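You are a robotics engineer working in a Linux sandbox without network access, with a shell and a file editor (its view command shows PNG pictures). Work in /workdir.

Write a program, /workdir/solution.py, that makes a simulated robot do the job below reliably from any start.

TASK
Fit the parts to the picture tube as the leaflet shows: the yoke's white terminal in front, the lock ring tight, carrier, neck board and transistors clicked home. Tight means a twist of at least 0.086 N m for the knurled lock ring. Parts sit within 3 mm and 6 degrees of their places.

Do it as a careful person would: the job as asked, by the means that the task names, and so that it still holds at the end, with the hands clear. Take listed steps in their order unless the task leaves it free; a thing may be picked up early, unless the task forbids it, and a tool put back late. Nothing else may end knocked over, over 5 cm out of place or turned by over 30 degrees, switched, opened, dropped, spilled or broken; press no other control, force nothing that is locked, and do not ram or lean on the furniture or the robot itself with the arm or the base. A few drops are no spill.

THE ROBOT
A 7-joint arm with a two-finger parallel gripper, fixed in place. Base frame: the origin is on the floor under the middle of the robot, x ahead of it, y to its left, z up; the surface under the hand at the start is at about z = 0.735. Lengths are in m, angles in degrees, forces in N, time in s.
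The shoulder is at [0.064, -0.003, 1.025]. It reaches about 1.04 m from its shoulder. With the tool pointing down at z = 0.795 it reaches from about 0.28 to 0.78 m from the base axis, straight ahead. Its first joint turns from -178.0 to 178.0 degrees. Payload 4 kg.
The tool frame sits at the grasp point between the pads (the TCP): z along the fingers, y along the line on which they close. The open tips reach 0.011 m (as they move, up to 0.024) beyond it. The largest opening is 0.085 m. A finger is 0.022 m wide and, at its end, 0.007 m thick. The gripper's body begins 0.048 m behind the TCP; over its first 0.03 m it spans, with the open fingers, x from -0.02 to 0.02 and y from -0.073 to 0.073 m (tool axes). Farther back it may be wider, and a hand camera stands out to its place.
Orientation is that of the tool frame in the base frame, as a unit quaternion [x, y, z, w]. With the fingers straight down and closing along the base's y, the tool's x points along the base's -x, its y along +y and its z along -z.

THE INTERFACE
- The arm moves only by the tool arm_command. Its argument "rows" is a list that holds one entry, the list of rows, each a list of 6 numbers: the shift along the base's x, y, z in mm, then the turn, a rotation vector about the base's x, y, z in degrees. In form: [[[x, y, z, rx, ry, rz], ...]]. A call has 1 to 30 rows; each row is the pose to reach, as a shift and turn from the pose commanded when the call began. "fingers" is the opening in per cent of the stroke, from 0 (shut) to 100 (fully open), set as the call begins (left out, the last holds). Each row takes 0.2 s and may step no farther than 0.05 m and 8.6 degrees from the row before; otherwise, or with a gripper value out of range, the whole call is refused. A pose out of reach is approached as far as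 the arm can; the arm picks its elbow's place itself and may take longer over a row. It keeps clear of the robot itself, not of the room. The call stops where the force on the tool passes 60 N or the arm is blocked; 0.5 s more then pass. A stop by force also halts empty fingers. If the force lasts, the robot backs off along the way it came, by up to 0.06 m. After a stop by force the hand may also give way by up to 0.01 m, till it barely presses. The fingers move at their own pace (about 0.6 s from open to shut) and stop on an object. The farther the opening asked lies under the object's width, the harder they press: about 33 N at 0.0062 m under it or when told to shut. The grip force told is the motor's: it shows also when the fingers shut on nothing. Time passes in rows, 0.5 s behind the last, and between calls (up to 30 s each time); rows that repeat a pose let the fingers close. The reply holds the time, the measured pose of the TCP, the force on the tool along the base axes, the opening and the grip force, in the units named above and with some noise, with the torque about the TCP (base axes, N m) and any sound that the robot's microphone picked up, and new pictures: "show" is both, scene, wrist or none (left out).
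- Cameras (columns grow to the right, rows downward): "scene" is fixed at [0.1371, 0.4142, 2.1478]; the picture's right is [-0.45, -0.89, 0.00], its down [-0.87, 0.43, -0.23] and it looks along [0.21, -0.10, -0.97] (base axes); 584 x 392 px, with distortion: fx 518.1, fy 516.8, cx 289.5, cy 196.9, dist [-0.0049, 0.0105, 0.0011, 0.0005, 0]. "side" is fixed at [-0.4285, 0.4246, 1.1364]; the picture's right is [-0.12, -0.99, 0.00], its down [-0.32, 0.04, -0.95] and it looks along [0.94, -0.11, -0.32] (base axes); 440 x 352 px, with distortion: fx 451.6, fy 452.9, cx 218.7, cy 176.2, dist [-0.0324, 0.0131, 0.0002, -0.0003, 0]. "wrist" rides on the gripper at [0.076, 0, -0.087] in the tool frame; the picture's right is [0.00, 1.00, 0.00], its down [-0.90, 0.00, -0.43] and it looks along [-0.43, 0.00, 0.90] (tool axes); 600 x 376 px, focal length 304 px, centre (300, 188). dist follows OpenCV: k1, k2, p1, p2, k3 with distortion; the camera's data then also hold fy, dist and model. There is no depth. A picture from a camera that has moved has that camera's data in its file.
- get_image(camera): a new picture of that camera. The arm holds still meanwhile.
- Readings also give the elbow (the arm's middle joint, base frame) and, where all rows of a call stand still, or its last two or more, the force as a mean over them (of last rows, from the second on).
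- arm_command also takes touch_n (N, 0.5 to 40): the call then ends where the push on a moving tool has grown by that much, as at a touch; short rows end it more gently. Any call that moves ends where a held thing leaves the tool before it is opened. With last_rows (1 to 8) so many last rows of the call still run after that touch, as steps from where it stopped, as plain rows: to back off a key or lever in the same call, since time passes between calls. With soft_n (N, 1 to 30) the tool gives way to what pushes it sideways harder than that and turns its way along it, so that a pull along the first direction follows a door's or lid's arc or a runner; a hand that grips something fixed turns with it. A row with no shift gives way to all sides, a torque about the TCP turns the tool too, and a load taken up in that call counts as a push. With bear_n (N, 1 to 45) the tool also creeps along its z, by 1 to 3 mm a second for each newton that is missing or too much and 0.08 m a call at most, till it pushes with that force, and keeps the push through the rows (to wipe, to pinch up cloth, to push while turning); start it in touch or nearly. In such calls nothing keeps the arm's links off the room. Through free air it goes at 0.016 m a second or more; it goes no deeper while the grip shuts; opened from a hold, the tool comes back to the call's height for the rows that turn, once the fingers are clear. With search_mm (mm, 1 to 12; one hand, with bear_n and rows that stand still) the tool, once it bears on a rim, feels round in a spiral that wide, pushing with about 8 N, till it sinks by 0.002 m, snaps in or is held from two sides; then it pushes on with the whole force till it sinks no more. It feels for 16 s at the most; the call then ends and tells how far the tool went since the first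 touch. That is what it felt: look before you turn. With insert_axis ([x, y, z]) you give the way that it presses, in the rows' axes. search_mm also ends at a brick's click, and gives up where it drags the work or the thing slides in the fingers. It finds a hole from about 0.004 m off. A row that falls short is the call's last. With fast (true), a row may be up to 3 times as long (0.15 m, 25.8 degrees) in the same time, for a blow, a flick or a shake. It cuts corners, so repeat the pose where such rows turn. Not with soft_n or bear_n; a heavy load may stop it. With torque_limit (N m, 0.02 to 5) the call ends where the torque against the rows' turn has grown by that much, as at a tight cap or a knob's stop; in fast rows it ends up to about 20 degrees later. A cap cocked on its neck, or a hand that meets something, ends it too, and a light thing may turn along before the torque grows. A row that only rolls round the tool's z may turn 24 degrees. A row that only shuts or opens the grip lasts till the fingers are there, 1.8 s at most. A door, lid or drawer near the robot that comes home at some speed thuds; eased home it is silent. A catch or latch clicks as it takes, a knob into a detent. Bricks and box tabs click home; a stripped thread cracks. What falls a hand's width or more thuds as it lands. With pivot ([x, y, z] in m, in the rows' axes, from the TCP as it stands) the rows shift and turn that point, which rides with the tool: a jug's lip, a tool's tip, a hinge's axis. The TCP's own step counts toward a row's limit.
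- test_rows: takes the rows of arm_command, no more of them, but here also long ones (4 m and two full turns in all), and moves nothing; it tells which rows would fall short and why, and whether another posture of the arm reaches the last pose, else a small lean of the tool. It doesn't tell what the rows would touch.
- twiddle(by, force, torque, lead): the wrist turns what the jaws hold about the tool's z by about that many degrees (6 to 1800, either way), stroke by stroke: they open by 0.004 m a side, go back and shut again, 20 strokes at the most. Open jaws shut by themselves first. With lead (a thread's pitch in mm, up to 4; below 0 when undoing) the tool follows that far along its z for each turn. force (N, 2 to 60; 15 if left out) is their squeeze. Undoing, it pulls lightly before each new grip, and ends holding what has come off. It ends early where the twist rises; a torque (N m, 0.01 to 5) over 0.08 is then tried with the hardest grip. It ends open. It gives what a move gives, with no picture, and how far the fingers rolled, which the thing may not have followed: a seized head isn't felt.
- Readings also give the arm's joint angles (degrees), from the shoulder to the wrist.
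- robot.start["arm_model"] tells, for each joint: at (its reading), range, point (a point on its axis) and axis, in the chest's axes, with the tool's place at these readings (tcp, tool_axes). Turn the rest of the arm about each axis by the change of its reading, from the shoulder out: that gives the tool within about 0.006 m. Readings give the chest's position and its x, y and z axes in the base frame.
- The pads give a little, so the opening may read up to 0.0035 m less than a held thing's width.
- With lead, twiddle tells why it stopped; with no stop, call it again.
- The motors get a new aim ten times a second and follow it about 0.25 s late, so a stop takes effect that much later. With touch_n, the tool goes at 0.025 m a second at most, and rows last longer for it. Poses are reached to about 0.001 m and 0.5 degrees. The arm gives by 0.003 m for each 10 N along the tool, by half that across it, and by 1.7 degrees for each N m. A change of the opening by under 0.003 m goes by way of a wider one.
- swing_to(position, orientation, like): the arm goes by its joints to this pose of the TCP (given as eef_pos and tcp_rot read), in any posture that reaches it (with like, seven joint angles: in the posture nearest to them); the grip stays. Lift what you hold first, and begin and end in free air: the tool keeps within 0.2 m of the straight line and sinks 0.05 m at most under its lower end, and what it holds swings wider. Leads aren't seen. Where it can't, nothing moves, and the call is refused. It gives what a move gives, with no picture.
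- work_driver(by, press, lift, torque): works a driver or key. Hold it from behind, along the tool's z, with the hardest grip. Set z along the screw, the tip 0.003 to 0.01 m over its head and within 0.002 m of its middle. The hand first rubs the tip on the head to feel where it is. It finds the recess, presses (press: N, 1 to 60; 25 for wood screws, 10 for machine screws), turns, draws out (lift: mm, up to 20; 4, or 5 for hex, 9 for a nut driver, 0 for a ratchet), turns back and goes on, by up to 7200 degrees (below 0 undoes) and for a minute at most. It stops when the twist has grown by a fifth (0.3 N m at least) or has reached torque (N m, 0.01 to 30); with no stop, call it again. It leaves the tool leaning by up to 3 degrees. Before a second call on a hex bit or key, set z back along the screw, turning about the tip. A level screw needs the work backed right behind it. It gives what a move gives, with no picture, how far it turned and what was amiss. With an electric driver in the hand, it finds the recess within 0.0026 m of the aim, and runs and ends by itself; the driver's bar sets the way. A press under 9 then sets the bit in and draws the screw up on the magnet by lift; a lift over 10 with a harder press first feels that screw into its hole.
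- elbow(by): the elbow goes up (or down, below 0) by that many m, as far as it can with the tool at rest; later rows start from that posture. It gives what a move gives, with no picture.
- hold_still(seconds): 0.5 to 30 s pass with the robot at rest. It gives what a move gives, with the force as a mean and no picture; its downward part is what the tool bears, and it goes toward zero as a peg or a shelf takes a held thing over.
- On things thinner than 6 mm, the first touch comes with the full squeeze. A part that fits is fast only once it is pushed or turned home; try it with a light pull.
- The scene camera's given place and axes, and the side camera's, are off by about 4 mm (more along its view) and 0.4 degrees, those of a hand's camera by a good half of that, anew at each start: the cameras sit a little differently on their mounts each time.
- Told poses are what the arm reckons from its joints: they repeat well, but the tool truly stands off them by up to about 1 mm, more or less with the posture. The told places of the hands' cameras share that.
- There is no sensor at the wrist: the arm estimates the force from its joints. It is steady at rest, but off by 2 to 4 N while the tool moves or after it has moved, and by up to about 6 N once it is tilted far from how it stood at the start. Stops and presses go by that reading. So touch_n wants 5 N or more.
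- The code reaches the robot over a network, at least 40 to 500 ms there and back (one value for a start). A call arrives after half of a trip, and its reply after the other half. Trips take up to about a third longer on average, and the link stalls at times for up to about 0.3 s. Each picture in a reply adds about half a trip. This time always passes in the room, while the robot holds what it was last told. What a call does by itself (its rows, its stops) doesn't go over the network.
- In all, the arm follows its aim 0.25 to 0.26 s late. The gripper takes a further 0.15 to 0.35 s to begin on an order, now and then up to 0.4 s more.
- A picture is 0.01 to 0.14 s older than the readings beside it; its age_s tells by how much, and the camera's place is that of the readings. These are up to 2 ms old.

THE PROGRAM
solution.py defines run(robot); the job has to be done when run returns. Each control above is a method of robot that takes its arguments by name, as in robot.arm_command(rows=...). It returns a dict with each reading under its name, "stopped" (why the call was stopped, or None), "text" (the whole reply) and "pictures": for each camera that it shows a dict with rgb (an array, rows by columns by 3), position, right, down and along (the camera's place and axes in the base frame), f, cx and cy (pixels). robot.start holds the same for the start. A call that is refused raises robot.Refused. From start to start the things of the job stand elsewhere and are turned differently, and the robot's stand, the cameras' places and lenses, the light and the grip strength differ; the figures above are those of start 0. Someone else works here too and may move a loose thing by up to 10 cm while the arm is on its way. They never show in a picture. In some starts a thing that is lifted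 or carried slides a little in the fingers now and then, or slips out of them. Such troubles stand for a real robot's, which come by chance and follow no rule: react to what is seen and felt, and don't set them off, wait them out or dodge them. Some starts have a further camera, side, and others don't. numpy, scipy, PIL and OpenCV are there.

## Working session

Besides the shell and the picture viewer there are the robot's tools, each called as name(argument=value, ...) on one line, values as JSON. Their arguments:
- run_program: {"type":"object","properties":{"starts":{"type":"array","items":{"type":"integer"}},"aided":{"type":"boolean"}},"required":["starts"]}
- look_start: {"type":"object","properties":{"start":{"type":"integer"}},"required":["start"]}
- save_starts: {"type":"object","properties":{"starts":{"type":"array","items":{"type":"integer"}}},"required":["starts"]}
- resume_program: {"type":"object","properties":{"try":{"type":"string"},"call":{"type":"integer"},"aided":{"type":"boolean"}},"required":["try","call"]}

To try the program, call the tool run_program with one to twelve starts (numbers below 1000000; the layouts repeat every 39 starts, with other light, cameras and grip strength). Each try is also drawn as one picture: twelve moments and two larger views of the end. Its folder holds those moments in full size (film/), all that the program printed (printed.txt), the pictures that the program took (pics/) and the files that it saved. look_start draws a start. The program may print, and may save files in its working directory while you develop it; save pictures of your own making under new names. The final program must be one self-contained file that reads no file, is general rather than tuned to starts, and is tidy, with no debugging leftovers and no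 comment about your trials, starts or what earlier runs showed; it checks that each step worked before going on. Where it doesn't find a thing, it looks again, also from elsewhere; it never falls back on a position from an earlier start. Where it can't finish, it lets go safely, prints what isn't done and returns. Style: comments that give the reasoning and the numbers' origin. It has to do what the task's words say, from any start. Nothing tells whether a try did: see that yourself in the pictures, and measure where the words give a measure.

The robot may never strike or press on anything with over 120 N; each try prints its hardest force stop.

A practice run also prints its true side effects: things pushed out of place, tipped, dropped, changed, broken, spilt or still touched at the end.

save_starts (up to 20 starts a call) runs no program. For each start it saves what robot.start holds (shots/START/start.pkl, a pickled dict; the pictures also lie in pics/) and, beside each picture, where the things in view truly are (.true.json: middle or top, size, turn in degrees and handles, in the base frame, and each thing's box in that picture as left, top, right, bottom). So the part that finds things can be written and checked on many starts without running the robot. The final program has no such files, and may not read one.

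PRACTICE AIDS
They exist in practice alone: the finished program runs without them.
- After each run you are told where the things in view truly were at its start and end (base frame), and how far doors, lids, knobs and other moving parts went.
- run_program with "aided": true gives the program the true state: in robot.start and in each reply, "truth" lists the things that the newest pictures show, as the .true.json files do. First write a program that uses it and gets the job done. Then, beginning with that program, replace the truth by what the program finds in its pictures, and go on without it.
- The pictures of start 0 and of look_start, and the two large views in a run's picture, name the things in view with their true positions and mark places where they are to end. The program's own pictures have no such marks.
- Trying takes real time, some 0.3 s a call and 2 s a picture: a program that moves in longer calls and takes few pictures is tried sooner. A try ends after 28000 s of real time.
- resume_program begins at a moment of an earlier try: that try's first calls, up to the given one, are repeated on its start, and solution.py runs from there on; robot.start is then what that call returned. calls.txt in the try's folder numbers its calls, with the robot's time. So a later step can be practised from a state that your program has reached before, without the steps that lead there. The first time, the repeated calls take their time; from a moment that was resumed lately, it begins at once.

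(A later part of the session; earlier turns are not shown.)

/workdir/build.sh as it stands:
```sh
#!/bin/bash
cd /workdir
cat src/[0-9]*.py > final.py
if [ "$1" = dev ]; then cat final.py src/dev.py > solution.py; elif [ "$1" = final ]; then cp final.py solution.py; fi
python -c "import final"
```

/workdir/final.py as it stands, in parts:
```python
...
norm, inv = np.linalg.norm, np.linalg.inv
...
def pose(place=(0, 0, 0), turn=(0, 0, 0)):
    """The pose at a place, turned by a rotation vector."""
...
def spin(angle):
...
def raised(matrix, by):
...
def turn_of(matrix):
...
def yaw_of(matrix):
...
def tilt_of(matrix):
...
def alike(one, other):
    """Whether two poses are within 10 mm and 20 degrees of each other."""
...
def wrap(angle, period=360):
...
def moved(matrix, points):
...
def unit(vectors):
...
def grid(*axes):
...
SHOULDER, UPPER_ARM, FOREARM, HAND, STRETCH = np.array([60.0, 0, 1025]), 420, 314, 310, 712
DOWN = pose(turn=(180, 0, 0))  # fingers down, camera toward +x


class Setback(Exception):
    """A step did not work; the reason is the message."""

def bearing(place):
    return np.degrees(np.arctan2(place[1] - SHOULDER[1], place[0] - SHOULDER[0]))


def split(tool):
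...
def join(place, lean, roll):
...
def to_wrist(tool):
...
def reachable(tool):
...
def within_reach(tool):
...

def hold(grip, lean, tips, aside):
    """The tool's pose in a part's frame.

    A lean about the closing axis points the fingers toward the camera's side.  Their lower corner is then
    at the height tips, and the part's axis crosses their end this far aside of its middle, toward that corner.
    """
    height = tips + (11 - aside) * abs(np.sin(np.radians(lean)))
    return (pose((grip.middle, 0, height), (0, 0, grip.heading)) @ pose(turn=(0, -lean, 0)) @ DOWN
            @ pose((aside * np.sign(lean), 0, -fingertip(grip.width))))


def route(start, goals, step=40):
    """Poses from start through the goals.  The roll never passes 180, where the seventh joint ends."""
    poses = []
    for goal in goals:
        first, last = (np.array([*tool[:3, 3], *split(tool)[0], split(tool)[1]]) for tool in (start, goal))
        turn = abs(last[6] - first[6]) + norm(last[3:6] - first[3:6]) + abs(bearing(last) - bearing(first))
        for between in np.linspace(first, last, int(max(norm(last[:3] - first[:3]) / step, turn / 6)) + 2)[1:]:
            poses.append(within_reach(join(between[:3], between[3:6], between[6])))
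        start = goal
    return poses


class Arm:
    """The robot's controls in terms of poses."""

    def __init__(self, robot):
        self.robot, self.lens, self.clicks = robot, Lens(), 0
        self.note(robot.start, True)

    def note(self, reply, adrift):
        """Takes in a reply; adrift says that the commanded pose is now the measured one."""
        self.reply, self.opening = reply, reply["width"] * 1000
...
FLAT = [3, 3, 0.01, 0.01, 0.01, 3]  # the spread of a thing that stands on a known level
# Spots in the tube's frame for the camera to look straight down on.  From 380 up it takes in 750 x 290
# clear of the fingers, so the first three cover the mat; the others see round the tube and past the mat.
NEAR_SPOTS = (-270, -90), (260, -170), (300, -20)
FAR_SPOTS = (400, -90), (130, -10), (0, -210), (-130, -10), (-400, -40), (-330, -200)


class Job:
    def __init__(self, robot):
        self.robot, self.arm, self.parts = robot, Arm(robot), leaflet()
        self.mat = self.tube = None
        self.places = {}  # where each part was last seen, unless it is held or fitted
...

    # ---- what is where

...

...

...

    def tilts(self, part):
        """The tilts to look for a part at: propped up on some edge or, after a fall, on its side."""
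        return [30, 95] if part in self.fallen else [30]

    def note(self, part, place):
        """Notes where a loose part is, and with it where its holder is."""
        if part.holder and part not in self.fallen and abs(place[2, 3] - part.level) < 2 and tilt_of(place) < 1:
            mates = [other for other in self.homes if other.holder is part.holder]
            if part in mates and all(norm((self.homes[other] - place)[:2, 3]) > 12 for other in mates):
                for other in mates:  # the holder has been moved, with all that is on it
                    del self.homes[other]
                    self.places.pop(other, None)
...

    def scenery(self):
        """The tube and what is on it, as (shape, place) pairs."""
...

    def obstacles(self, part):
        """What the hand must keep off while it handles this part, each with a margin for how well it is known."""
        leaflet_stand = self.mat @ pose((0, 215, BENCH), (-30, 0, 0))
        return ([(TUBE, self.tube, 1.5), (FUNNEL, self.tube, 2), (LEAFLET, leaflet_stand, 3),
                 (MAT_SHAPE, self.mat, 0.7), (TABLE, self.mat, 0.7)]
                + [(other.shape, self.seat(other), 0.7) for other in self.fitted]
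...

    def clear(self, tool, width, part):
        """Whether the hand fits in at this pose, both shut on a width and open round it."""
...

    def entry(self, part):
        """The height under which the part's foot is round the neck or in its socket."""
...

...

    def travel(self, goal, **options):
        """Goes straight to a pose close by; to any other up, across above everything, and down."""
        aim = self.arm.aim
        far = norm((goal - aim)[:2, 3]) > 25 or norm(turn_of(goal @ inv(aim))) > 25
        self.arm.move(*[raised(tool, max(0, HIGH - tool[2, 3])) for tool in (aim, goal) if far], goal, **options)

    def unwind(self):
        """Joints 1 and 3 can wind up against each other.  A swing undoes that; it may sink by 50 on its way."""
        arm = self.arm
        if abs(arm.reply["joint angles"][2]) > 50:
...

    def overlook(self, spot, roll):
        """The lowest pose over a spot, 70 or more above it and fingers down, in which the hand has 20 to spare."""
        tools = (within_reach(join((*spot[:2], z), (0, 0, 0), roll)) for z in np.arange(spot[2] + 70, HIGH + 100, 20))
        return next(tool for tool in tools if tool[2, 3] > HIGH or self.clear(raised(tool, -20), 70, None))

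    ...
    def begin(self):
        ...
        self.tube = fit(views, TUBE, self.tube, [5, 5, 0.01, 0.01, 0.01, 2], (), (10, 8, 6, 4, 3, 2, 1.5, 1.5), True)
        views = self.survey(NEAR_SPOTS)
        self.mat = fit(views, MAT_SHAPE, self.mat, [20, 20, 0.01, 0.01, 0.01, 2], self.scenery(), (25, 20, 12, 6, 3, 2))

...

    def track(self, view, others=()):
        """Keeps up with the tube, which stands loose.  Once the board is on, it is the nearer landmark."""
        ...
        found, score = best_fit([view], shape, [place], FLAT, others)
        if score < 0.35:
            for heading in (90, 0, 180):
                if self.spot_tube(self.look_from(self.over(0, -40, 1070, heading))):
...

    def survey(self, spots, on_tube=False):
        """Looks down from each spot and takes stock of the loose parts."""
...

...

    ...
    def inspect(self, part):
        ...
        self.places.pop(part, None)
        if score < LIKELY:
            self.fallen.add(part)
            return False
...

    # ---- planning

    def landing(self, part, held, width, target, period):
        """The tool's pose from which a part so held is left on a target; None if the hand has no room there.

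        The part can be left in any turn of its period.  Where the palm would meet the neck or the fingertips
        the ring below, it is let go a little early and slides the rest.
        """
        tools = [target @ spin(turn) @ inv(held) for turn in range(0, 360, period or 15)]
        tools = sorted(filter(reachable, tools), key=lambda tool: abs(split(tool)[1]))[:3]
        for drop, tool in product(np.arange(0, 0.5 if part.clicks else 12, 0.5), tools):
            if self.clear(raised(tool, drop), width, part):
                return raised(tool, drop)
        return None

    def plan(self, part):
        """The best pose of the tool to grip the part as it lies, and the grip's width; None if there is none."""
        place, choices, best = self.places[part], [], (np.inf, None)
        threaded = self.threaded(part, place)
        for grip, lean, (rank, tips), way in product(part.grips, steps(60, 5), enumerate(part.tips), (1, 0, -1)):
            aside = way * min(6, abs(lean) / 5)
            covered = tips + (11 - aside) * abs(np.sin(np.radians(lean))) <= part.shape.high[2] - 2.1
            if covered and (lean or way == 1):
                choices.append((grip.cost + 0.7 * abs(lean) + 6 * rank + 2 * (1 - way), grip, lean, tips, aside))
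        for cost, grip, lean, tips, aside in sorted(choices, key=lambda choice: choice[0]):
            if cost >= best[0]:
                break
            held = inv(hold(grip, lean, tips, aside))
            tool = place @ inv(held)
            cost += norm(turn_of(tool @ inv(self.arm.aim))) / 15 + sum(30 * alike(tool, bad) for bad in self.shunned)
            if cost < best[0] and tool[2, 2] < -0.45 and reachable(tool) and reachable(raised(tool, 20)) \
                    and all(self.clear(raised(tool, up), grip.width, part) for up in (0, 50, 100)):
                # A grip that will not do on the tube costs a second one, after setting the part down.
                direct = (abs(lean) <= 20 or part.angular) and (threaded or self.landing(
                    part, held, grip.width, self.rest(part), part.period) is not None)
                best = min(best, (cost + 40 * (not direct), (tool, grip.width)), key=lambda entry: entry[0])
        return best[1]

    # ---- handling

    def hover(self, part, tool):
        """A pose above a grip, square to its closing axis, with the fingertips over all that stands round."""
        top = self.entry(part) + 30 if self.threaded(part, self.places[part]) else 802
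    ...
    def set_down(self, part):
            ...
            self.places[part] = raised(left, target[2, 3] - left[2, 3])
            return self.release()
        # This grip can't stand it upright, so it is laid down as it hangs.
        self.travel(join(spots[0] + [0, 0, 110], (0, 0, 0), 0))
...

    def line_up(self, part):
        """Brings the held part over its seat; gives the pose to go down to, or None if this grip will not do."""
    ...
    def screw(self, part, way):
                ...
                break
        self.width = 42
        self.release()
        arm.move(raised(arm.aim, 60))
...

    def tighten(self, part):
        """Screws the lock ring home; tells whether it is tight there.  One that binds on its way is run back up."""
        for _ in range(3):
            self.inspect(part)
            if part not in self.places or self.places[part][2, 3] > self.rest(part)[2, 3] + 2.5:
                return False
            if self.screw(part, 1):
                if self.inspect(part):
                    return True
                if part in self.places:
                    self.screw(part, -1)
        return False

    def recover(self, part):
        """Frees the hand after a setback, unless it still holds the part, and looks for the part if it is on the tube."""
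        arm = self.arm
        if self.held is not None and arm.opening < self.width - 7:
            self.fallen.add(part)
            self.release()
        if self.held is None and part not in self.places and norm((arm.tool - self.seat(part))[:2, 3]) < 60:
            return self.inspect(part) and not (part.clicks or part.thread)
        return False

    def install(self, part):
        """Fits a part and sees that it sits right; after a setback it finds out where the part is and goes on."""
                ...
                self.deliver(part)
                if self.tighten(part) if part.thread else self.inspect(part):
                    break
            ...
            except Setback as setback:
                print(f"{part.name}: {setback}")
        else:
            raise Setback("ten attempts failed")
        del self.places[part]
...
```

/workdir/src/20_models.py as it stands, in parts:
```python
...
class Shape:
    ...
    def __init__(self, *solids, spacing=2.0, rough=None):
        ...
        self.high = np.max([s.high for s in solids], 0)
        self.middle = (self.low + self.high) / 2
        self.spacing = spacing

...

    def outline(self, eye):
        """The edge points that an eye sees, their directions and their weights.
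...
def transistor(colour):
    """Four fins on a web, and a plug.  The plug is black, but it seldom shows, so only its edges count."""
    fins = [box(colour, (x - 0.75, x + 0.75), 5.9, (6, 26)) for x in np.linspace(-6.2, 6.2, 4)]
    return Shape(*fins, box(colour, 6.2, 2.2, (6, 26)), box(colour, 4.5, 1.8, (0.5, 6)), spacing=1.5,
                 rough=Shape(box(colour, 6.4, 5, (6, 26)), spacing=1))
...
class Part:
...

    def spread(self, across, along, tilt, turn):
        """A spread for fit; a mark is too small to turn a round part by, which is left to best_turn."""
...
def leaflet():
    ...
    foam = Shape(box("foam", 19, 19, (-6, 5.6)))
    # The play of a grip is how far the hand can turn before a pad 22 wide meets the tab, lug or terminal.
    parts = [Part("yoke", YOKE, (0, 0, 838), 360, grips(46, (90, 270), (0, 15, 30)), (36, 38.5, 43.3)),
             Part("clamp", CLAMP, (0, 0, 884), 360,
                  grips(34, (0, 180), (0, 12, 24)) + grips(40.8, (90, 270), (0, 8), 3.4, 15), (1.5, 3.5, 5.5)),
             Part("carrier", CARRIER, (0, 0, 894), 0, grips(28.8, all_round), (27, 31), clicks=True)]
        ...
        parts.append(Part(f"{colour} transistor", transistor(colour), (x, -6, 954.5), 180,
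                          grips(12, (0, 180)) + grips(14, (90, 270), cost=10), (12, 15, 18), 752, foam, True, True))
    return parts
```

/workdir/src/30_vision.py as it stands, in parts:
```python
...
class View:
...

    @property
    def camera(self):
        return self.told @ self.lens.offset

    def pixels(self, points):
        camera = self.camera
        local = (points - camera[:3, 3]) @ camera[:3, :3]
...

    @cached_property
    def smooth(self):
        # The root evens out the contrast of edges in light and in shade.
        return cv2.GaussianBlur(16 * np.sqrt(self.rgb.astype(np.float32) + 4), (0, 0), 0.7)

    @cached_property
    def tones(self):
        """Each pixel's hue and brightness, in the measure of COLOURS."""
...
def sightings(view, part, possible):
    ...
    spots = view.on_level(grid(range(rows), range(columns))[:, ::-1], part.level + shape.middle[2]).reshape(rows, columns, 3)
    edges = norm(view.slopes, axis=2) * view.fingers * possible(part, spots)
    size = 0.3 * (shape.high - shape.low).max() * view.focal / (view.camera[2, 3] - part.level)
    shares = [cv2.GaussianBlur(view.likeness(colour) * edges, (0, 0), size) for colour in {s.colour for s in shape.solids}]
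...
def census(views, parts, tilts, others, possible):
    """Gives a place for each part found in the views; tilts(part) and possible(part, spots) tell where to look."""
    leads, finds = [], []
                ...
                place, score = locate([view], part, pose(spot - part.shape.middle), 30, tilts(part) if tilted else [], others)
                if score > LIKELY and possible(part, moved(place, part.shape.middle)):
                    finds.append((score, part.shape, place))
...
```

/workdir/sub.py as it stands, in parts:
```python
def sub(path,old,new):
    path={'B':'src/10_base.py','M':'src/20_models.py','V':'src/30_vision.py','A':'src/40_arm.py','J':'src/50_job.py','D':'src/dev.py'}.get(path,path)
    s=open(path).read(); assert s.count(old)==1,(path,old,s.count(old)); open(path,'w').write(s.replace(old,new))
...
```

View /workdir/tmp/b.png

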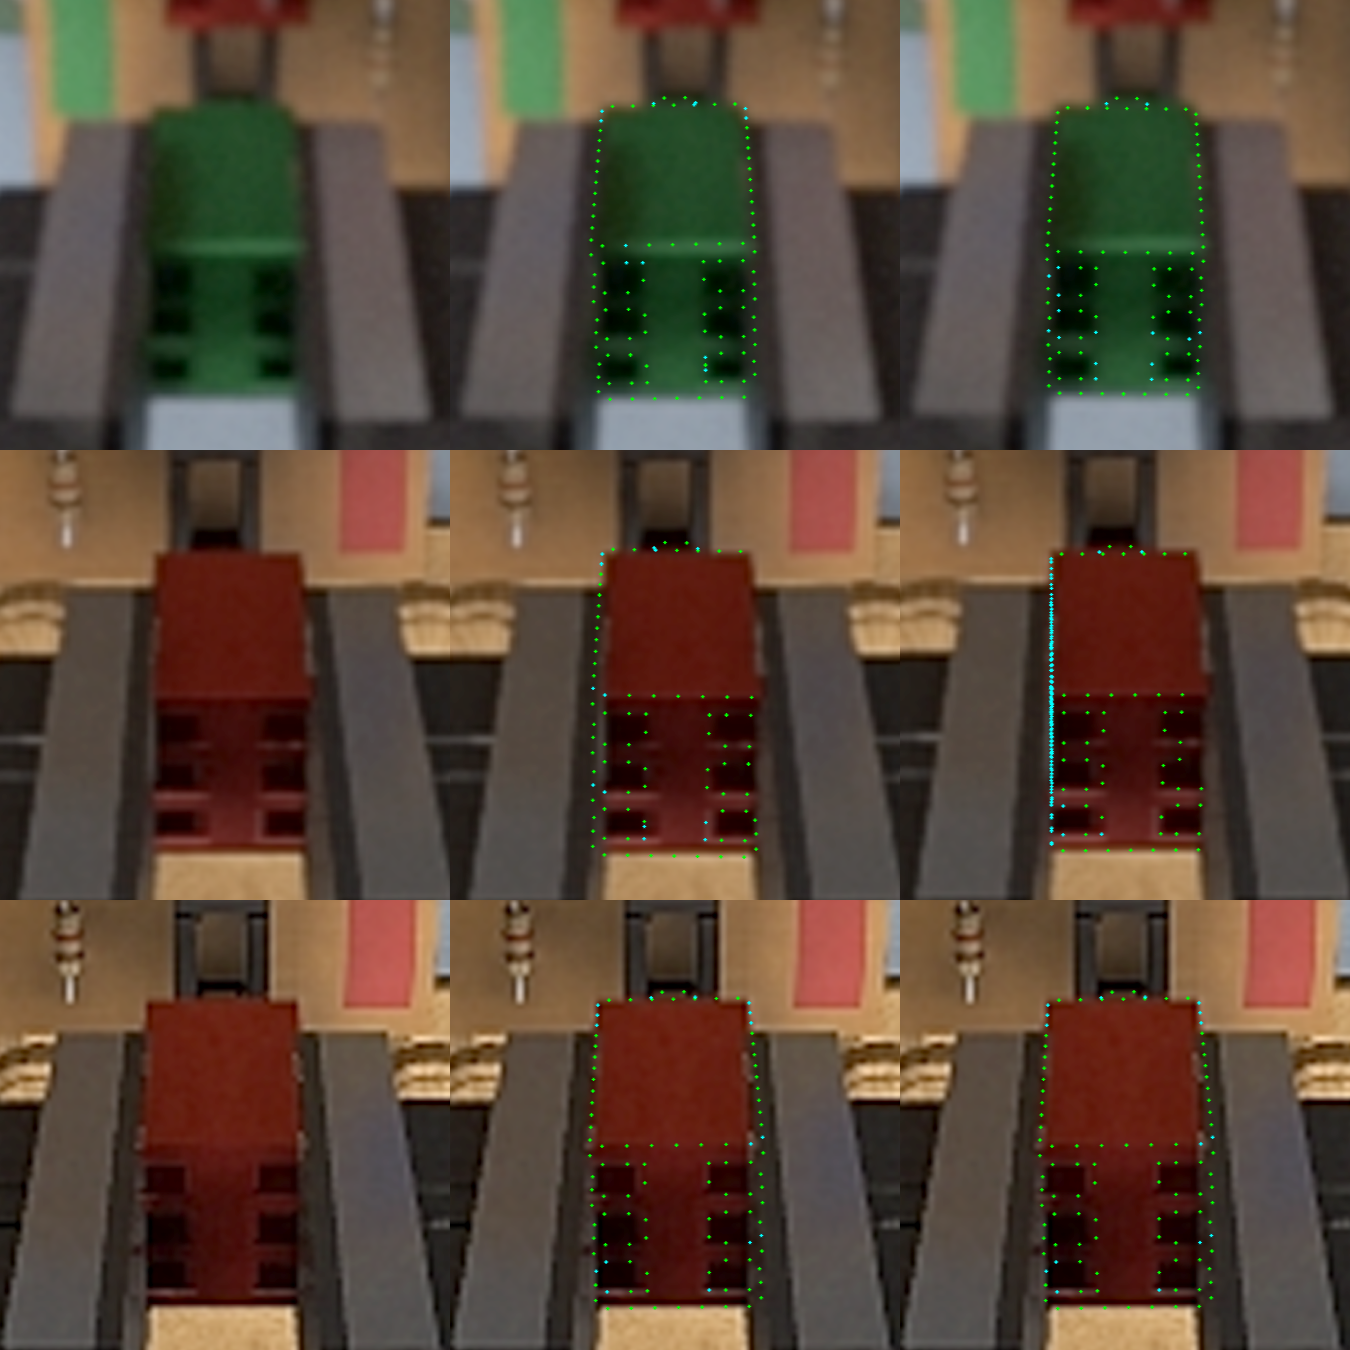

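```bash
cd /workdir; cat > tmp/e.py <<'E'
from sub import *
sub('M','fins = [box(colour, (x - 0.75, x + 0.75), 5.9, (6, 26)) for x in np.linspace(-6.2, 6.2, 4)]','fins = [box(colour, (x - 0.85, x + 0.85), 5.7, (6.2, 26)) for x in np.linspace(-6.15, 6.15, 4)]')
sub('M','box(colour, 6.2, 2.2, (6, 26)), box(colour, 4.5, 1.8, (0.5, 6))','box(colour, 6.15, 2.3, (6.2, 26)), box(colour, 4.5, 1.8, (0.5, 6.2))')
sub('M','''        self.middle = (self.low + self.high) / 2
''','''        self.middle, self.size = (self.low + self.high) / 2, (self.high - self.low).max()
''')
sub('V','size = 0.3 * (shape.high - shape.low).max() * view.focal','size = 0.3 * shape.size * view.focal')
sub('M','''    def outline(self, eye):''','''    @cached_property
    def mark(self):
        """Points all through the solids that are not round."""
        return np.concatenate([grid(*np.linspace(s.low, s.high, 5).T) for s in self.solids if s.bore is None])

    def outline(self, eye):''')
sub('M','''    # The play of a grip is how far the hand can turn before a pad 22 wide meets the tab, lug or terminal.
''','''    # The play of a grip is how far the hand may turn before a pad meets the tab, lug or terminal.
''')
sub('M','grips(34, (0, 180), (0, 12, 24)) + grips(40.8, (90, 270), (0, 8), 3.4, 15)','grips(34, (0, 180), (0, 12, 24, 36, 48)) + grips(40.8, (90, 270), (0,), 3.4, 25)')
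sub('M','(12, 15, 18), 752','(12, 15, 18), 752')
between('A','def hold(','def route(','''def hold(grip, lean, tips, aside):
    """The tool's pose in a part's frame.

    A lean about the closing axis points the fingers toward the camera's side.  Their lower corner is then at
    the height tips, and the part's axis crosses their end this far aside of its middle.  Fingers that are
    nearly square to that axis reach 4 past it instead.
    """
    sine = np.sin(np.radians(lean))
    return (pose((grip.middle, 0, tips + 11 * abs(sine) - aside * sine), (0, 0, grip.heading)) @ pose(turn=(0, -lean, 0))
            @ DOWN @ pose((aside, 0, 4 * (abs(lean) > 60) - fingertip(grip.width))))


def ways_to_hold(part):
    """The grips in which the pads cover 2 or more of the part's side, as (cost, lean, hold's arguments), best first."""
    ways, leans = [], [*steps(30, 5), *np.outer([37, 45, 52, 60, 75, 90], [1, -1]).flat]
    for grip, lean, (rank, tips), aside in product(part.grips, leans, enumerate(part.tips), steps(6, 3)):
        sine = np.sin(np.radians(lean))
        if tips + 11 * abs(sine) - aside * sine <= part.shape.high[2] - 2.1:
            # A leaning pad covers most near its lower corner.
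            ways.append((grip.cost + 6 * rank + 0.6 * abs(aside - np.clip(lean / 5, -6, 6)), grip, lean, tips, aside))
    return sorted(ways, key=lambda way: way[0] + LEAN_COST * abs(way[2]))


def pinches(part, held, width):
    """Whether a pad, taken 1.5 larger all round, would meet the part's mark before it meets its side."""
    if not part.marked:
        return False
    x, y, z = moved(held, part.shape.mark).T
    return ((np.abs(x) < 12.5) & (np.abs(y) > width / 2 + 0.1) & (z < fingertip(width) + 1.5)).any()


''')
sub('A','as (cost, lean, hold\'s arguments), best first','as a cost and hold\'s arguments, best first')
sub('A','''DOWN = pose(turn=(180, 0, 0))  # fingers down, camera toward +x
''','''DOWN = pose(turn=(180, 0, 0))  # fingers down, camera toward +x
LEAN_COST = 0.7  # what a degree of lean counts against a grip, in the measure of Grip.cost
''')
sub('A','''def bearing(place):''','''def lean_of(tool):
    return 180 - tilt_of(tool)


def bearing(place):''')

sub('J','''# Spots in the tube's frame for the camera to look straight down on.  From 380 up it takes in 750 x 290
# clear of the fingers, so the first three cover the mat; the others see round the tube and past the mat.
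NEAR_SPOTS = (-270, -90), (260, -170), (300, -20)
FAR_SPOTS = (400, -90), (130, -10), (0, -210), (-130, -10), (-400, -40), (-330, -200)
''','''# Spots in the tube's frame for the camera to look straight down on.  From 380 up it takes in 750 x 290
# clear of the fingers, so the first three cover the mat; the others see round the tube and behind it.
MAT_SPOTS = (-270, -90), (260, -170), (300, -20)
TUBE_SPOTS = (130, 20), (0, -130), (-130, 20)
''')
between('J','        self.mat = self.tube = None','    # ---- what is where','''        self.mat = self.tube = self.leaflet = None
        self.places = {}  # where each part was last seen, unless it is held or fitted
        self.homes = {}  # where the parts with a holder were laid out
        self.strays = set()  # parts that were dropped or moved, and may lie anyhow
        self.shunned = []  # poses of the tool at which a grip has failed
        self.fitted = []
        # The held part's pose in the tool's frame, now and when it was gripped, its place before, the grip's width.
        self.held = self.gripped = self.lay = self.width = None

''')
between('J','    def tilts(self, part):','    def scenery(','''    def tilts(self, part):
        """The tilts to look for a part at: propped up on some edge or, after a fall, on its side."""
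        return [30, 95] if part in self.strays else [] if part.holder else [30]

    def note(self, part, place):
        """Notes where a loose part is, and with it where its holder is."""
        self.places[part] = place
        if part.holder and part not in self.strays:
            self.homes[part] = place

''')
sub('J','''        leaflet_stand = self.mat @ pose((0, 215, BENCH), (-30, 0, 0))
        return ([(TUBE, self.tube, 1.5), (FUNNEL, self.tube, 2), (LEAFLET, leaflet_stand, 3),
''','''        return ([(TUBE, self.tube, 1.5), (FUNNEL, self.tube, 2), (LEAFLET, self.leaflet @ pose(turn=(-30, 0, 0)), 5),
''')
between('J','    def clear(self','    def entry(','''    def clear(self, tool, openings, part):
        """Whether the hand can come down to this pose at each of these openings."""
        points = moved(tool, np.concatenate([hand_points(opening) for opening in openings]))
        return all(shape.gap(moved(inv(place), points)).min() >= margin for shape, place, margin in self.obstacles(part))

''')
between('J','    def travel(self','    def unwind(','''    def travel(self, goal, **options):
        """Goes straight to a pose close by; to any other up, across above everything, and down."""
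        aim = self.arm.aim
        far = norm((goal - aim)[:2, 3]) > 25 or norm(turn_of(goal @ inv(aim))) > 25
        # Past a lean of 25 the camera or a finger hangs lower than a held part, by 1 mm a degree at most.
        height = HIGH + max(lean_of(aim) - 25, lean_of(goal) - 25, 0)
        self.arm.move(*[raised(tool, max(0, height - tool[2, 3])) for tool in (aim, goal) if far], goal, **options)

''')
sub('J','''        """The lowest pose over a spot, 70 or more above it and fingers down, in which the hand has 20 to spare."""''','''        """The lowest pose over a spot, 70 or more above it and fingers down, in which the hand has 20 to spare."""''')
sub('J','self.clear(raised(tool, -20), 70, None))','self.clear(raised(tool, -20), [70, 85], None))')
between('J','        views = self.survey(NEAR_SPOTS)\n        self.mat = fit','    def track(','''        overhead = self.look_down(MAT_SPOTS)
        self.mat = fit(overhead, MAT_SHAPE, self.mat, [20, 20, 0.01, 0.01, 0.01, 2], self.scenery(), (25, 20, 12, 6, 3, 2))
        self.leaflet = find_leaflet(views + overhead, self.mat)
        self.take_stock(overhead)

    def spot_tube(self, view):
        """Looks for the tube within 120 and 30 degrees of where it is thought to be; tells whether it is there."""
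        seeds, others = [self.tube @ spin(yaw) for yaw in steps(30, 3)], self.scenery()[1:]
        starts = scan(view, TUBE, seeds, grid(steps(120, 4), steps(120, 4), [0]), 4, others)
        # Height and tilt are left free to judge it by, as the camera may not be calibrated yet.
        place, score = best_fit([view], TUBE, starts[:3], [3, 3, 5, 1, 1, 3], others)
        if score > 0.3:
            self.tube = fit([view], TUBE, pose((*place[:2, 3], 0), (0, 0, yaw_of(place))), FLAT, others)
        return score > 0.3

''')
sub('J','        if score < 0.35:\n            for heading','        if score < LIKELY:\n            for heading')
between('J','    def survey(self','    # ---- planning','''    def look_down(self, spots):
        """Views straight down on the spots.  The camera looks 25.5 degrees inward, which this lean undoes."""
        tools = [within_reach(self.over(x, y - 31, HIGH, 90, 25.5)) for x, y in spots]
        return [self.look_from(tool, opening=85) for tool in tools if norm(to_wrist(tool)[:2]) > 100]

    def on_bench(self, spots):
        """Which spots are on the mat or near it, but short of the leaflet, whose drawings look like the parts."""
        along, across, _ = np.moveaxis(moved(inv(self.mat), spots), -1, 0)
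        return (np.abs(along) < 600) & (across > -205) & (moved(inv(self.leaflet), spots)[..., 1] < -12)

    def take_stock(self, views):
        """Notes where the loose parts are."""
        def possible(spots):
            return self.on_bench(spots) & (np.abs(moved(inv(self.tube), spots)[..., :2]) > (108, 90)).any(-1)

        self.places = {}
        for part, place in census(views, self.parts[len(self.fitted):], self.tilts, self.scenery(), possible).items():
            self.note(part, place)

    def leads(self, part):
        """Places to try for a part: where it was, where it is in a new look round, then anything like it anywhere."""
        if part in self.places:
            yield self.places[part]
        self.strays.add(part)
        views = self.look_down(MAT_SPOTS)
        self.take_stock(views)
        taken = [moved(place, other.shape.middle) for other, place in self.places.items()]
        if part in self.places:
            yield self.places[part]
        views += self.look_down(TUBE_SPOTS)

        def possible(spots):
            return self.on_bench(spots) & np.all([norm((spots - spot)[..., :2], axis=-1) > 25 for spot in taken], 0)

        for _ in range(4):
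            for place in census(views, [part], self.tilts, self.scenery(), possible).values():
                taken.append(moved(place, part.shape.middle))
                yield place

    def another_view(self, views, spot):
        """Adds the view of a spot from the side that is farthest from all the views so far."""
        def novelty(roll):
            return min(abs(roll - split(view.tool)[1]) for view in views)

        views.append(self.look_from(self.overlook(spot, max((0, -80, 80), key=novelty)), opening=85))

    def find_mark(self, part, place, views):
        """The place with the part's turn put beyond doubt; gloss or the neck can hide a mark from one side."""
        while part.marked:
            turned, lead = best_turn(views, part, place, part.period / 2, self.scenery())
            if lead > 2.5 or len(views) > 2:
                return turned
            self.another_view(views, place[:3, 3])
        return place

    def look_at(self, part, guess, views):
        """The part's place from close views, of which the last is new; None if the part is not there."""
        tilts, others = self.tilts(part), self.scenery()
        for reach in (10, 50):
            place, score = locate(views[-1:], part, guess, reach, tilts, others)
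            if score > LIKELY + 0.05 * (reach > 10):
                break
        else:
            return None
        if norm((moved(place, part.shape.middle) - moved(guess, part.shape.middle))[:2]) > 15:
            del views[:-1]  # it has moved since
        elif len(views) > 1:
            place = guess
        # Unless it stands as laid out, it takes two sides to tell its height and tilt.
        if tilt_of(place) > 1 or abs(place[2, 3] - part.level) > 2:
            if len(views) == 1:
                self.another_view(views, place[:3, 3])
        if len(views) > 1:
            place, score = locate(views, part, place, 6, tilts, others)
        return self.find_mark(part, place, views) if score > LIKELY else None

    def in_hand(self, view, part):
        """Measures how the part sits in the fingers; it may have slid along them, or turned or nodded between them."""
        shape, others, expected = part.shape, self.scenery(), view.tool @ self.held
        shifts = grid(steps(4, 0.5), steps(2, 0.5), [0]) @ view.tool[:3, :3].T
        starts = [expected, *scan(view, shape, [expected], shifts, 0.5, others)]
        place, score = best_fit([view], shape, starts, part.spread(1, 0.3, 1, 2), others)
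        # Slides are reckoned from the grip, so that errors do not add up.
        pads = view.tool @ pose((0, 0, fingertip(self.width) - 4))
        origin = view.tool @ self.gripped @ spin(yaw_of(inv(self.gripped) @ self.held) * bool(part.marked))
        seeds = [pads @ pose(turn=(0, nod, 0)) @ inv(pads) @ origin @ spin(yaw)
                 for nod in steps(24, 6) for yaw in (steps(12, 6) if part.angular else [0])]
        shifts = grid(steps(6, 1), steps(2, 1), np.arange(-3, 9)) @ view.tool[:3, :3].T
        slid, worth = best_fit([view], shape, scan(view, shape, seeds, shifts, 1, others)[:3], part.spread(2, 2, 5, 8), others)
        # One view tells little about depth, least of a small part, so a slide or a nod must fit clearly better.
        if worth > score + 3.5 / shape.size:
            place, score = slid, worth
        if part.marked and mark_of(view, shape, place, others)[1].sum() > 7:
            place, _ = best_turn([view], part, place, 30, others)
        if score > LIKELY:
            self.held = inv(view.tool) @ place
        return score > LIKELY

    def on_tube(self, part, views):
        """The part's place on its seat or stuck above it; None if it is not there."""
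        shape, seat, others = part.shape, self.seat(part), self.scenery()
        place, score = best_fit(views, shape, [seat], part.spread(0.5, 0.5, 1, 3), others)
        seeds = [seat @ spin(yaw) for yaw in (steps(24, 6) if part.angular else [0])]
        starts = scan(views[-1], shape, seeds, grid([0], [0], np.arange(0, self.entry(part) - part.seat[2] + 2)), 1, others)
        stuck, worth = best_fit(views, shape, starts[:2], part.spread(1, 2, 5, 8), others)
        if worth > score + 0.1:
            place, score = stuck, worth
        return self.find_mark(part, place, views) if score > LIKELY else None

    def inspect(self, part, goal):
        """Looks at the part on the tube and notes its place there, if any; tells whether that is the goal."""
        height, views = max(NECK_TOP, part.seat[2] + part.shape.high[2]) + 36, []
        self.places.pop(part, None)
        # The first look is at the lug or tab head on, or past the neck at the terminal; a second settles any doubt.
        for heading in (0, 60) if part.shape in (YOKE, CLAMP) else (90, 30):
            views.append(self.look_from(self.over(*part.seat[:2], height, heading), opening=70))
            self.track(views[-1], [(part.shape, goal)])
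            if (place := self.on_tube(part, views)) is None:
                self.strays.add(part)
                return False
            off = inv(goal) @ place
            # The task allows 3 and 6 degrees; the rest is left for the picture's own error.
            level = norm(off[:3, 3]) < 2.2 and tilt_of(off) < 4
            self.places[part] = goal @ spin(yaw_of(off)) if level else place
            if level and abs(wrap(yaw_of(off), part.period or 1)) < 4.5:
                return True
        return False

''')
between('J','    def landing(self','    def line_up(','''    def landing(self, part, held, width, target, period):
        """The tool's pose from which a part so held is left on a target; None if the hand has no room there.

        The part can be left in any turn of its period.  Where the palm would meet the neck or the fingertips
        the ring below, it is let go a little early and slides the rest.
        """
        tools = [target @ spin(turn) @ inv(held) for turn in range(0, 360, period or 15)]
        tools = sorted(filter(reachable, tools), key=lambda tool: abs(split(tool)[1]))[:3]
        fingers = pose((0, held[1, 3], 0))  # they are wherever the part is, up to 2 off the hand's middle
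        for drop, tool in product(np.arange(0, 0.5 if part.clicks else 12, 0.5), tools):
            if self.clear(raised(tool @ fingers, drop), [width], part):
                return raised(tool, drop)
        return None

    def plan(self, part, place):
        """The best way to grip the part at this place; None if there is none."""
        best, threaded = None, self.threaded(part, place)
        for cost, grip, lean, tips, aside in ways_to_hold(part):
            if best and cost + LEAN_COST * abs(lean) >= best.cost:
                break
            held = inv(hold(grip, lean, tips, aside))
            tool = place @ inv(held)
            # Fingers that do not close on the level push the part along before they have it.
            cost += (LEAN_COST * max(abs(lean), lean_of(tool)) + 40 * abs(tool[2, 1])
                     + norm(turn_of(tool @ inv(self.arm.aim))) / 15 + sum(30 * alike(tool, bad) for bad in self.shunned))
            if (not best or cost < best.cost) and lean_of(tool) < 62 and not pinches(part, held, grip.width) \\
                    and reachable(tool) and reachable(raised(tool, 20)) \\
                    and self.clear(tool, [grip.width, grip.width + SPARE], part):
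                # A grip that will not do on the tube costs a second one, after setting the part down.
                direct = (abs(lean) <= 20 or part.angular) and (threaded or self.landing(
                    part, held, grip.width, self.rest(part), part.period) is not None)
                cost += 40 * (not direct)
                if not best or cost < best.cost:
                    best = Plan(cost, tool, grip.width)
        return best

    # ---- handling

    def hover(self, part, place, tool):
        """A pose above a grip, square to its closing axis, with the fingertips over all that stands round."""
        top = self.entry(part) + 30 if self.threaded(part, place) else 802
        up = unit(np.array([0, 0, 1]) - tool[2, 1] * tool[:3, 1])
        return pose(up * max(20, (top - moved(tool, (0, 0, 24))[2]) / up[2])) @ tool

    def close_in(self, part, place):
        """Goes over a place and looks again till the plan holds; None if the part is not there or can't be gripped."""
        views, last = [], None  # last is the plan that the newest view was taken for
        for _ in range(6):
            self.note(part, place)
            plan = self.plan(part, place)
            if plan and (self.threaded(part, place) or last and last.width == plan.width and alike(last.tool, plan.tool)):
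                return plan
            if plan and (views or lean_of(plan.tool) < 21):
                tool, opening, last = self.hover(part, place, plan.tool), plan.width + SPARE, plan
            elif not views:  # a tilt seen from afar is too unsure to lean the hand for
                tool, opening = self.overlook(moved(place, part.shape.middle), 0), 85
            else:
                break
            views.append(self.look_from(within_reach(tool), opening=opening))
            if (place := self.look_at(part, place, views)) is None:
                break
        del self.places[part]
        return None

    def fetch(self, part):
        arm = self.arm
        plan = next(filter(None, (self.close_in(part, place) for place in self.leads(part))), None)
        if not plan:
            raise Setback("it was not found where the hand can get at it")
        tool, self.width, self.lay = plan.tool, plan.width, self.places.pop(part)
        above = self.hover(part, self.lay, tool)
        if not reachable(above):
            above = raised(tool, 20)
        self.travel(above, opening=self.width + SPARE)
        arm.settle(above)
        arm.feel((tool - above)[:3, 3], 8)
        if arm.tool[2, 3] < tool[2, 3] + 2:
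            arm.set_fingers(0)
        # The pads give by up to 3.5.  Fingers that met something on their way down are still open.
        if not -5.5 < arm.opening - self.width < 2.5:
            self.shunned.append(tool)
            self.release(part)
            raise Setback("the fingers did not close on it")
        # The pads centre the part between them, so only the tool's other two misses stay in the grip.
        self.held = self.gripped = inv(tool @ pose(moved(inv(tool), arm.tool[:3, 3]) * [1, 0, 1])) @ self.lay
        if not self.threaded(part, self.lay):
            arm.move(raised(arm.aim, 20), step=5)

    def release(self, part):
        """Opens the fingers and draws them up.  Between two transistors there is only room for a crack."""
        arm = self.arm
        cramped = self.held is not None and part.angular and not self.clear(raised(arm.tool, 3), [self.width + SPARE], part)
        arm.set_fingers(self.width + (1.5 if cramped else SPARE - 2))
        self.held = None
        arm.move(raised(arm.aim, 20), step=10)

    def resting_places(self, part):
        """Where to leave the held part, with the period of each place: its holder, upright on the mat, or as it lay."""
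        if part in self.homes:
            yield self.homes[part], part.period
        spots = moved(self.mat, grid(steps(380, 20), steps(140, 20), [MAT]))
        room = np.min([shape.gap(moved(inv(place), spots + [0, 0, 8])) for shape, place, _ in self.obstacles(part)
                       if shape not in (MAT_SHAPE, TABLE)], 0)
        # It wants 80 of room all round, and to be 400 to 580 from the shoulder, where the hand can lean any way.
        faults = np.maximum(80 - room, 0) * 2 + np.maximum(np.abs(norm((spots - SHOULDER)[:, :2], axis=1) - 490) - 90, 0)
        spots = spots[np.argsort(faults + norm(spots - self.arm.aim[:3, 3], axis=1) / 20)[:10]]
        if part.stands:
            yield from ((pose(spot), 0) for spot in spots)
        # With its top 70 degrees off the way to the robot, a hand leaning from there may have its camera up or down.
        for spot, turn in product(spots, (110, -110, 180)):
            lying = spin(bearing(spot) + turn - np.degrees(np.arctan2(*self.lay[1::-1, 2]))) @ self.lay
            yield pose(spot - [*moved(lying, part.shape.middle)[:2], part.shape.foot(lying)]) @ lying, 360

    def set_down(self, part):
        """Leaves the held part where it can be gripped anew."""
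        arm = self.arm
        for target, period in self.resting_places(part):
            if (tool := self.landing(part, self.held, self.width, raised(target, 0.5), period)) is None:
                continue
            self.in_hand(self.look_from(raised(tool, 50)), part)
            if (tool := self.landing(part, self.held, self.width, raised(target, 0.5), period)) is None:
                continue
            self.travel(raised(tool, 50))
            arm.settle(raised(tool, 50))
            arm.feel((0, 0, -51.5), 8)
            left = arm.tool @ self.held
            self.places[part] = raised(left, target[2, 3] - left[2, 3])
            return self.release(part)
        # Nothing suits this grip, so the part is laid down as it hangs.
        self.travel(join(target[:3, 3] + [0, 0, 110], (0, 0, 0), 0))
        arm.feel((0, 0, -110), 8)
        self.release(part)

''')
sub('J','''                return self.release()
            arm.move(raised(arm.aim, 8), step=4)''','''                return self.release(part)
            arm.move(raised(arm.aim, 8), step=4)''')
sub('J','''        self.width = 42
        self.release()''','''        self.width = 42
        self.release(part)''')
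between('J','    def tighten(self','    def install(','''    def tighten(self, part):
        """Screws the lock ring home; tells whether it is tight there.  One that binds on its way is run back up."""
        for _ in range(3):
            self.inspect(part, self.rest(part))
            if part not in self.places or self.places[part][2, 3] > self.rest(part)[2, 3] + 2.5:
                return False
            if self.screw(part, 1):
                if self.inspect(part, self.seat(part)):
                    return True
                if part in self.places:
                    self.screw(part, -1)
        return False

    def recover(self, part):
        """Frees the hand after a setback, unless it still holds the part; tells whether the part fell into place."""
        arm = self.arm
        if self.held is not None and arm.opening < self.width - 7:
            self.held = None
            self.release(part)
        if self.held is None and part not in self.places and norm((arm.tool - self.seat(part))[:2, 3]) < 60:
            return self.inspect(part, self.rest(part)) and not (part.clicks or part.thread)
        return False

''')
sub('J','if self.tighten(part) if part.thread else self.inspect(part):','if self.tighten(part) if part.thread else self.inspect(part, self.seat(part)):')
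sub('J','''                print(f"{part.name}: {setback}")
''','''                print(f"{part.name}: {setback}")
                self.strays.add(part)
''')
sub('J','''

class Job:''','''
Plan = namedtuple("Plan", "cost tool width")


class Job:''')
sub('V','''tilts(part) and possible(part, spots) tell where to look''','''tilts(part) and possible(spots) tell where to look''')
sub('V','view.fingers * possible(part, spots)','view.fingers * possible(spots)')
sub('V','possible(part, moved(place, part.shape.middle))','possible(moved(place, part.shape.middle))')
sub('M','''    def spread(self, across''','''    @property
    def stands(self):
        """Whether it stands upright on the mat; a transistor's plug is too thin for that."""
        return not (self.holder and self.clicks)

    def spread(self, across''')
s=open('src/30_vision.py').read().replace('contrast\n\n\n\ndef find_leaflet','contrast\n\n\ndef find_leaflet').rstrip('\n')+'\n\n\n'; open('src/30_vision.py','w').write(s)
E
PYTHONPATH=. python tmp/e.py; ./build.sh; python t23.py 13 15
```

```text
43 66 red transist [0.38, 0.38] chg [0.6 0.1 0. ] y0 t0 err[0.8 0.9 0.8]
43 69 green transi [0.38, 0.44] chg [0.7 0.2 0.1] y-0 t0 err[0.4 1.3 0.2]
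43 72 blue transis [0.2, 0.31] chg [0. 0. 0.] y-0 t0 
55 70 red transist [0.52, 0.52] chg [-0.1 -0.8 -0. ] y0 t1 err[-0.6  1.3  0.1]
55 74 green transi [0.5, 0.5] chg [-2.3 -0.8  0.1] y0 t0 err[-0.3  0.5  0.4]
69 61 red transist [0.46, 0.5] chg [0.5 0.8 0.1] y-0 t0 err[ 0.9  0.3 -0.8]
72 60 red transist [0.49, 0.48] chg [-0.2 -0.3  0. ] y-1 t0 err[0.6 0.3 1. ]
72 63 green transi [0.54, 0.55] chg [-1.4 -1.1  0. ] y0 t0 err[ 0.1 -0.7  1. ]
72 66 blue transis [0.5, 0.53] chg [ 0.1 -0.6  0. ] y-0 t0 
73 66 red transist [0.47, 0.5] chg [-0.1 -0.6  0.1] y0 t0 err[-0.1  0.5  0.9]
73 70 green transi [0.51, 0.52] chg [-1.6 -0.7  0. ] y0 t1 err[-0.1  0.3  0.9]
73 73 blue transis [0.53, 0.53] chg [-0.5 -0.4  0. ] y-0 t0 
75 69 red transist [0.49, 0.52] chg [-0.3  1.9  0. ] y1 t1 err[-0.5 -0.2 -0. ]
77 60 red transist [0.47, 0.5] chg [0.4 1.2 0. ] y1 t1 err[ 0.7 -0.1  0. ]
77 63 green transi [0.47, 0.49] chg [-0.7  1.2 -0. ] y0 t0 err[0.2 0.1 0.7]
77 66 blue transis [0.55, 0.55] chg [ 0.1  1.5 -0. ] y1 t0 
```

```bash
cd /workdir; ls; ls src; wc -l src/*; cat build.sh; cat sub.py
```

```text
build.sh
cal1.py
dv.py
e1.py
e2.py
e3.py
e4.py
e5.py
e6.py
e7.py
explib.py
final.py
fitlib.py
lg.sh
m2.py
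pics
probe.py
runs
shots
solution.py
src
start0
sub.py
t1.py
t10.py
t11.py
t12.py
t13.py
t14.py
t15.py
t16.py
t17.py
t18.py
t19.py
t2.py
t20.py
t21.py
t22.py
t23.py
t24.py
t25.py
t3.py
t4.py
t5.py
t6.py
t7.py
t8.py
t9.py
tmp
tools.py
v1.py
10_base.py
20_models.py
30_vision.py
40_arm.py
50_job.py
dev.py
   75 src/10_base.py
  238 src/20_models.py
  416 src/30_vision.py
  194 src/40_arm.py
  562 src/50_job.py
   97 src/dev.py
 1582 total
#!/bin/bash
cd /workdir
cat src/[0-9]*.py > final.py
if [ "$1" = dev ]; then cat final.py src/dev.py > solution.py; elif [ "$1" = final ]; then cp final.py solution.py; fi
python -c "import final"
def sub(path,old,new):
    path={'B':'src/10_base.py','M':'src/20_models.py','V':'src/30_vision.py','A':'src/40_arm.py','J':'src/50_job.py','D':'src/dev.py'}.get(path,path)
    s=open(path).read(); assert s.count(old)==1,(path,old,s.count(old)); open(path,'w').write(s.replace(old,new))
def between(path,a,b,new):
    path={'B':'src/10_base.py','M':'src/20_models.py','V':'src/30_vision.py','A':'src/40_arm.py','J':'src/50_job.py','D':'src/dev.py'}.get(path,path)
    s=open(path).read(); i=s.index(a); j=s.index(b,i) if b else len(s); open(path,'w').write(s[:i]+new+s[j:])
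```

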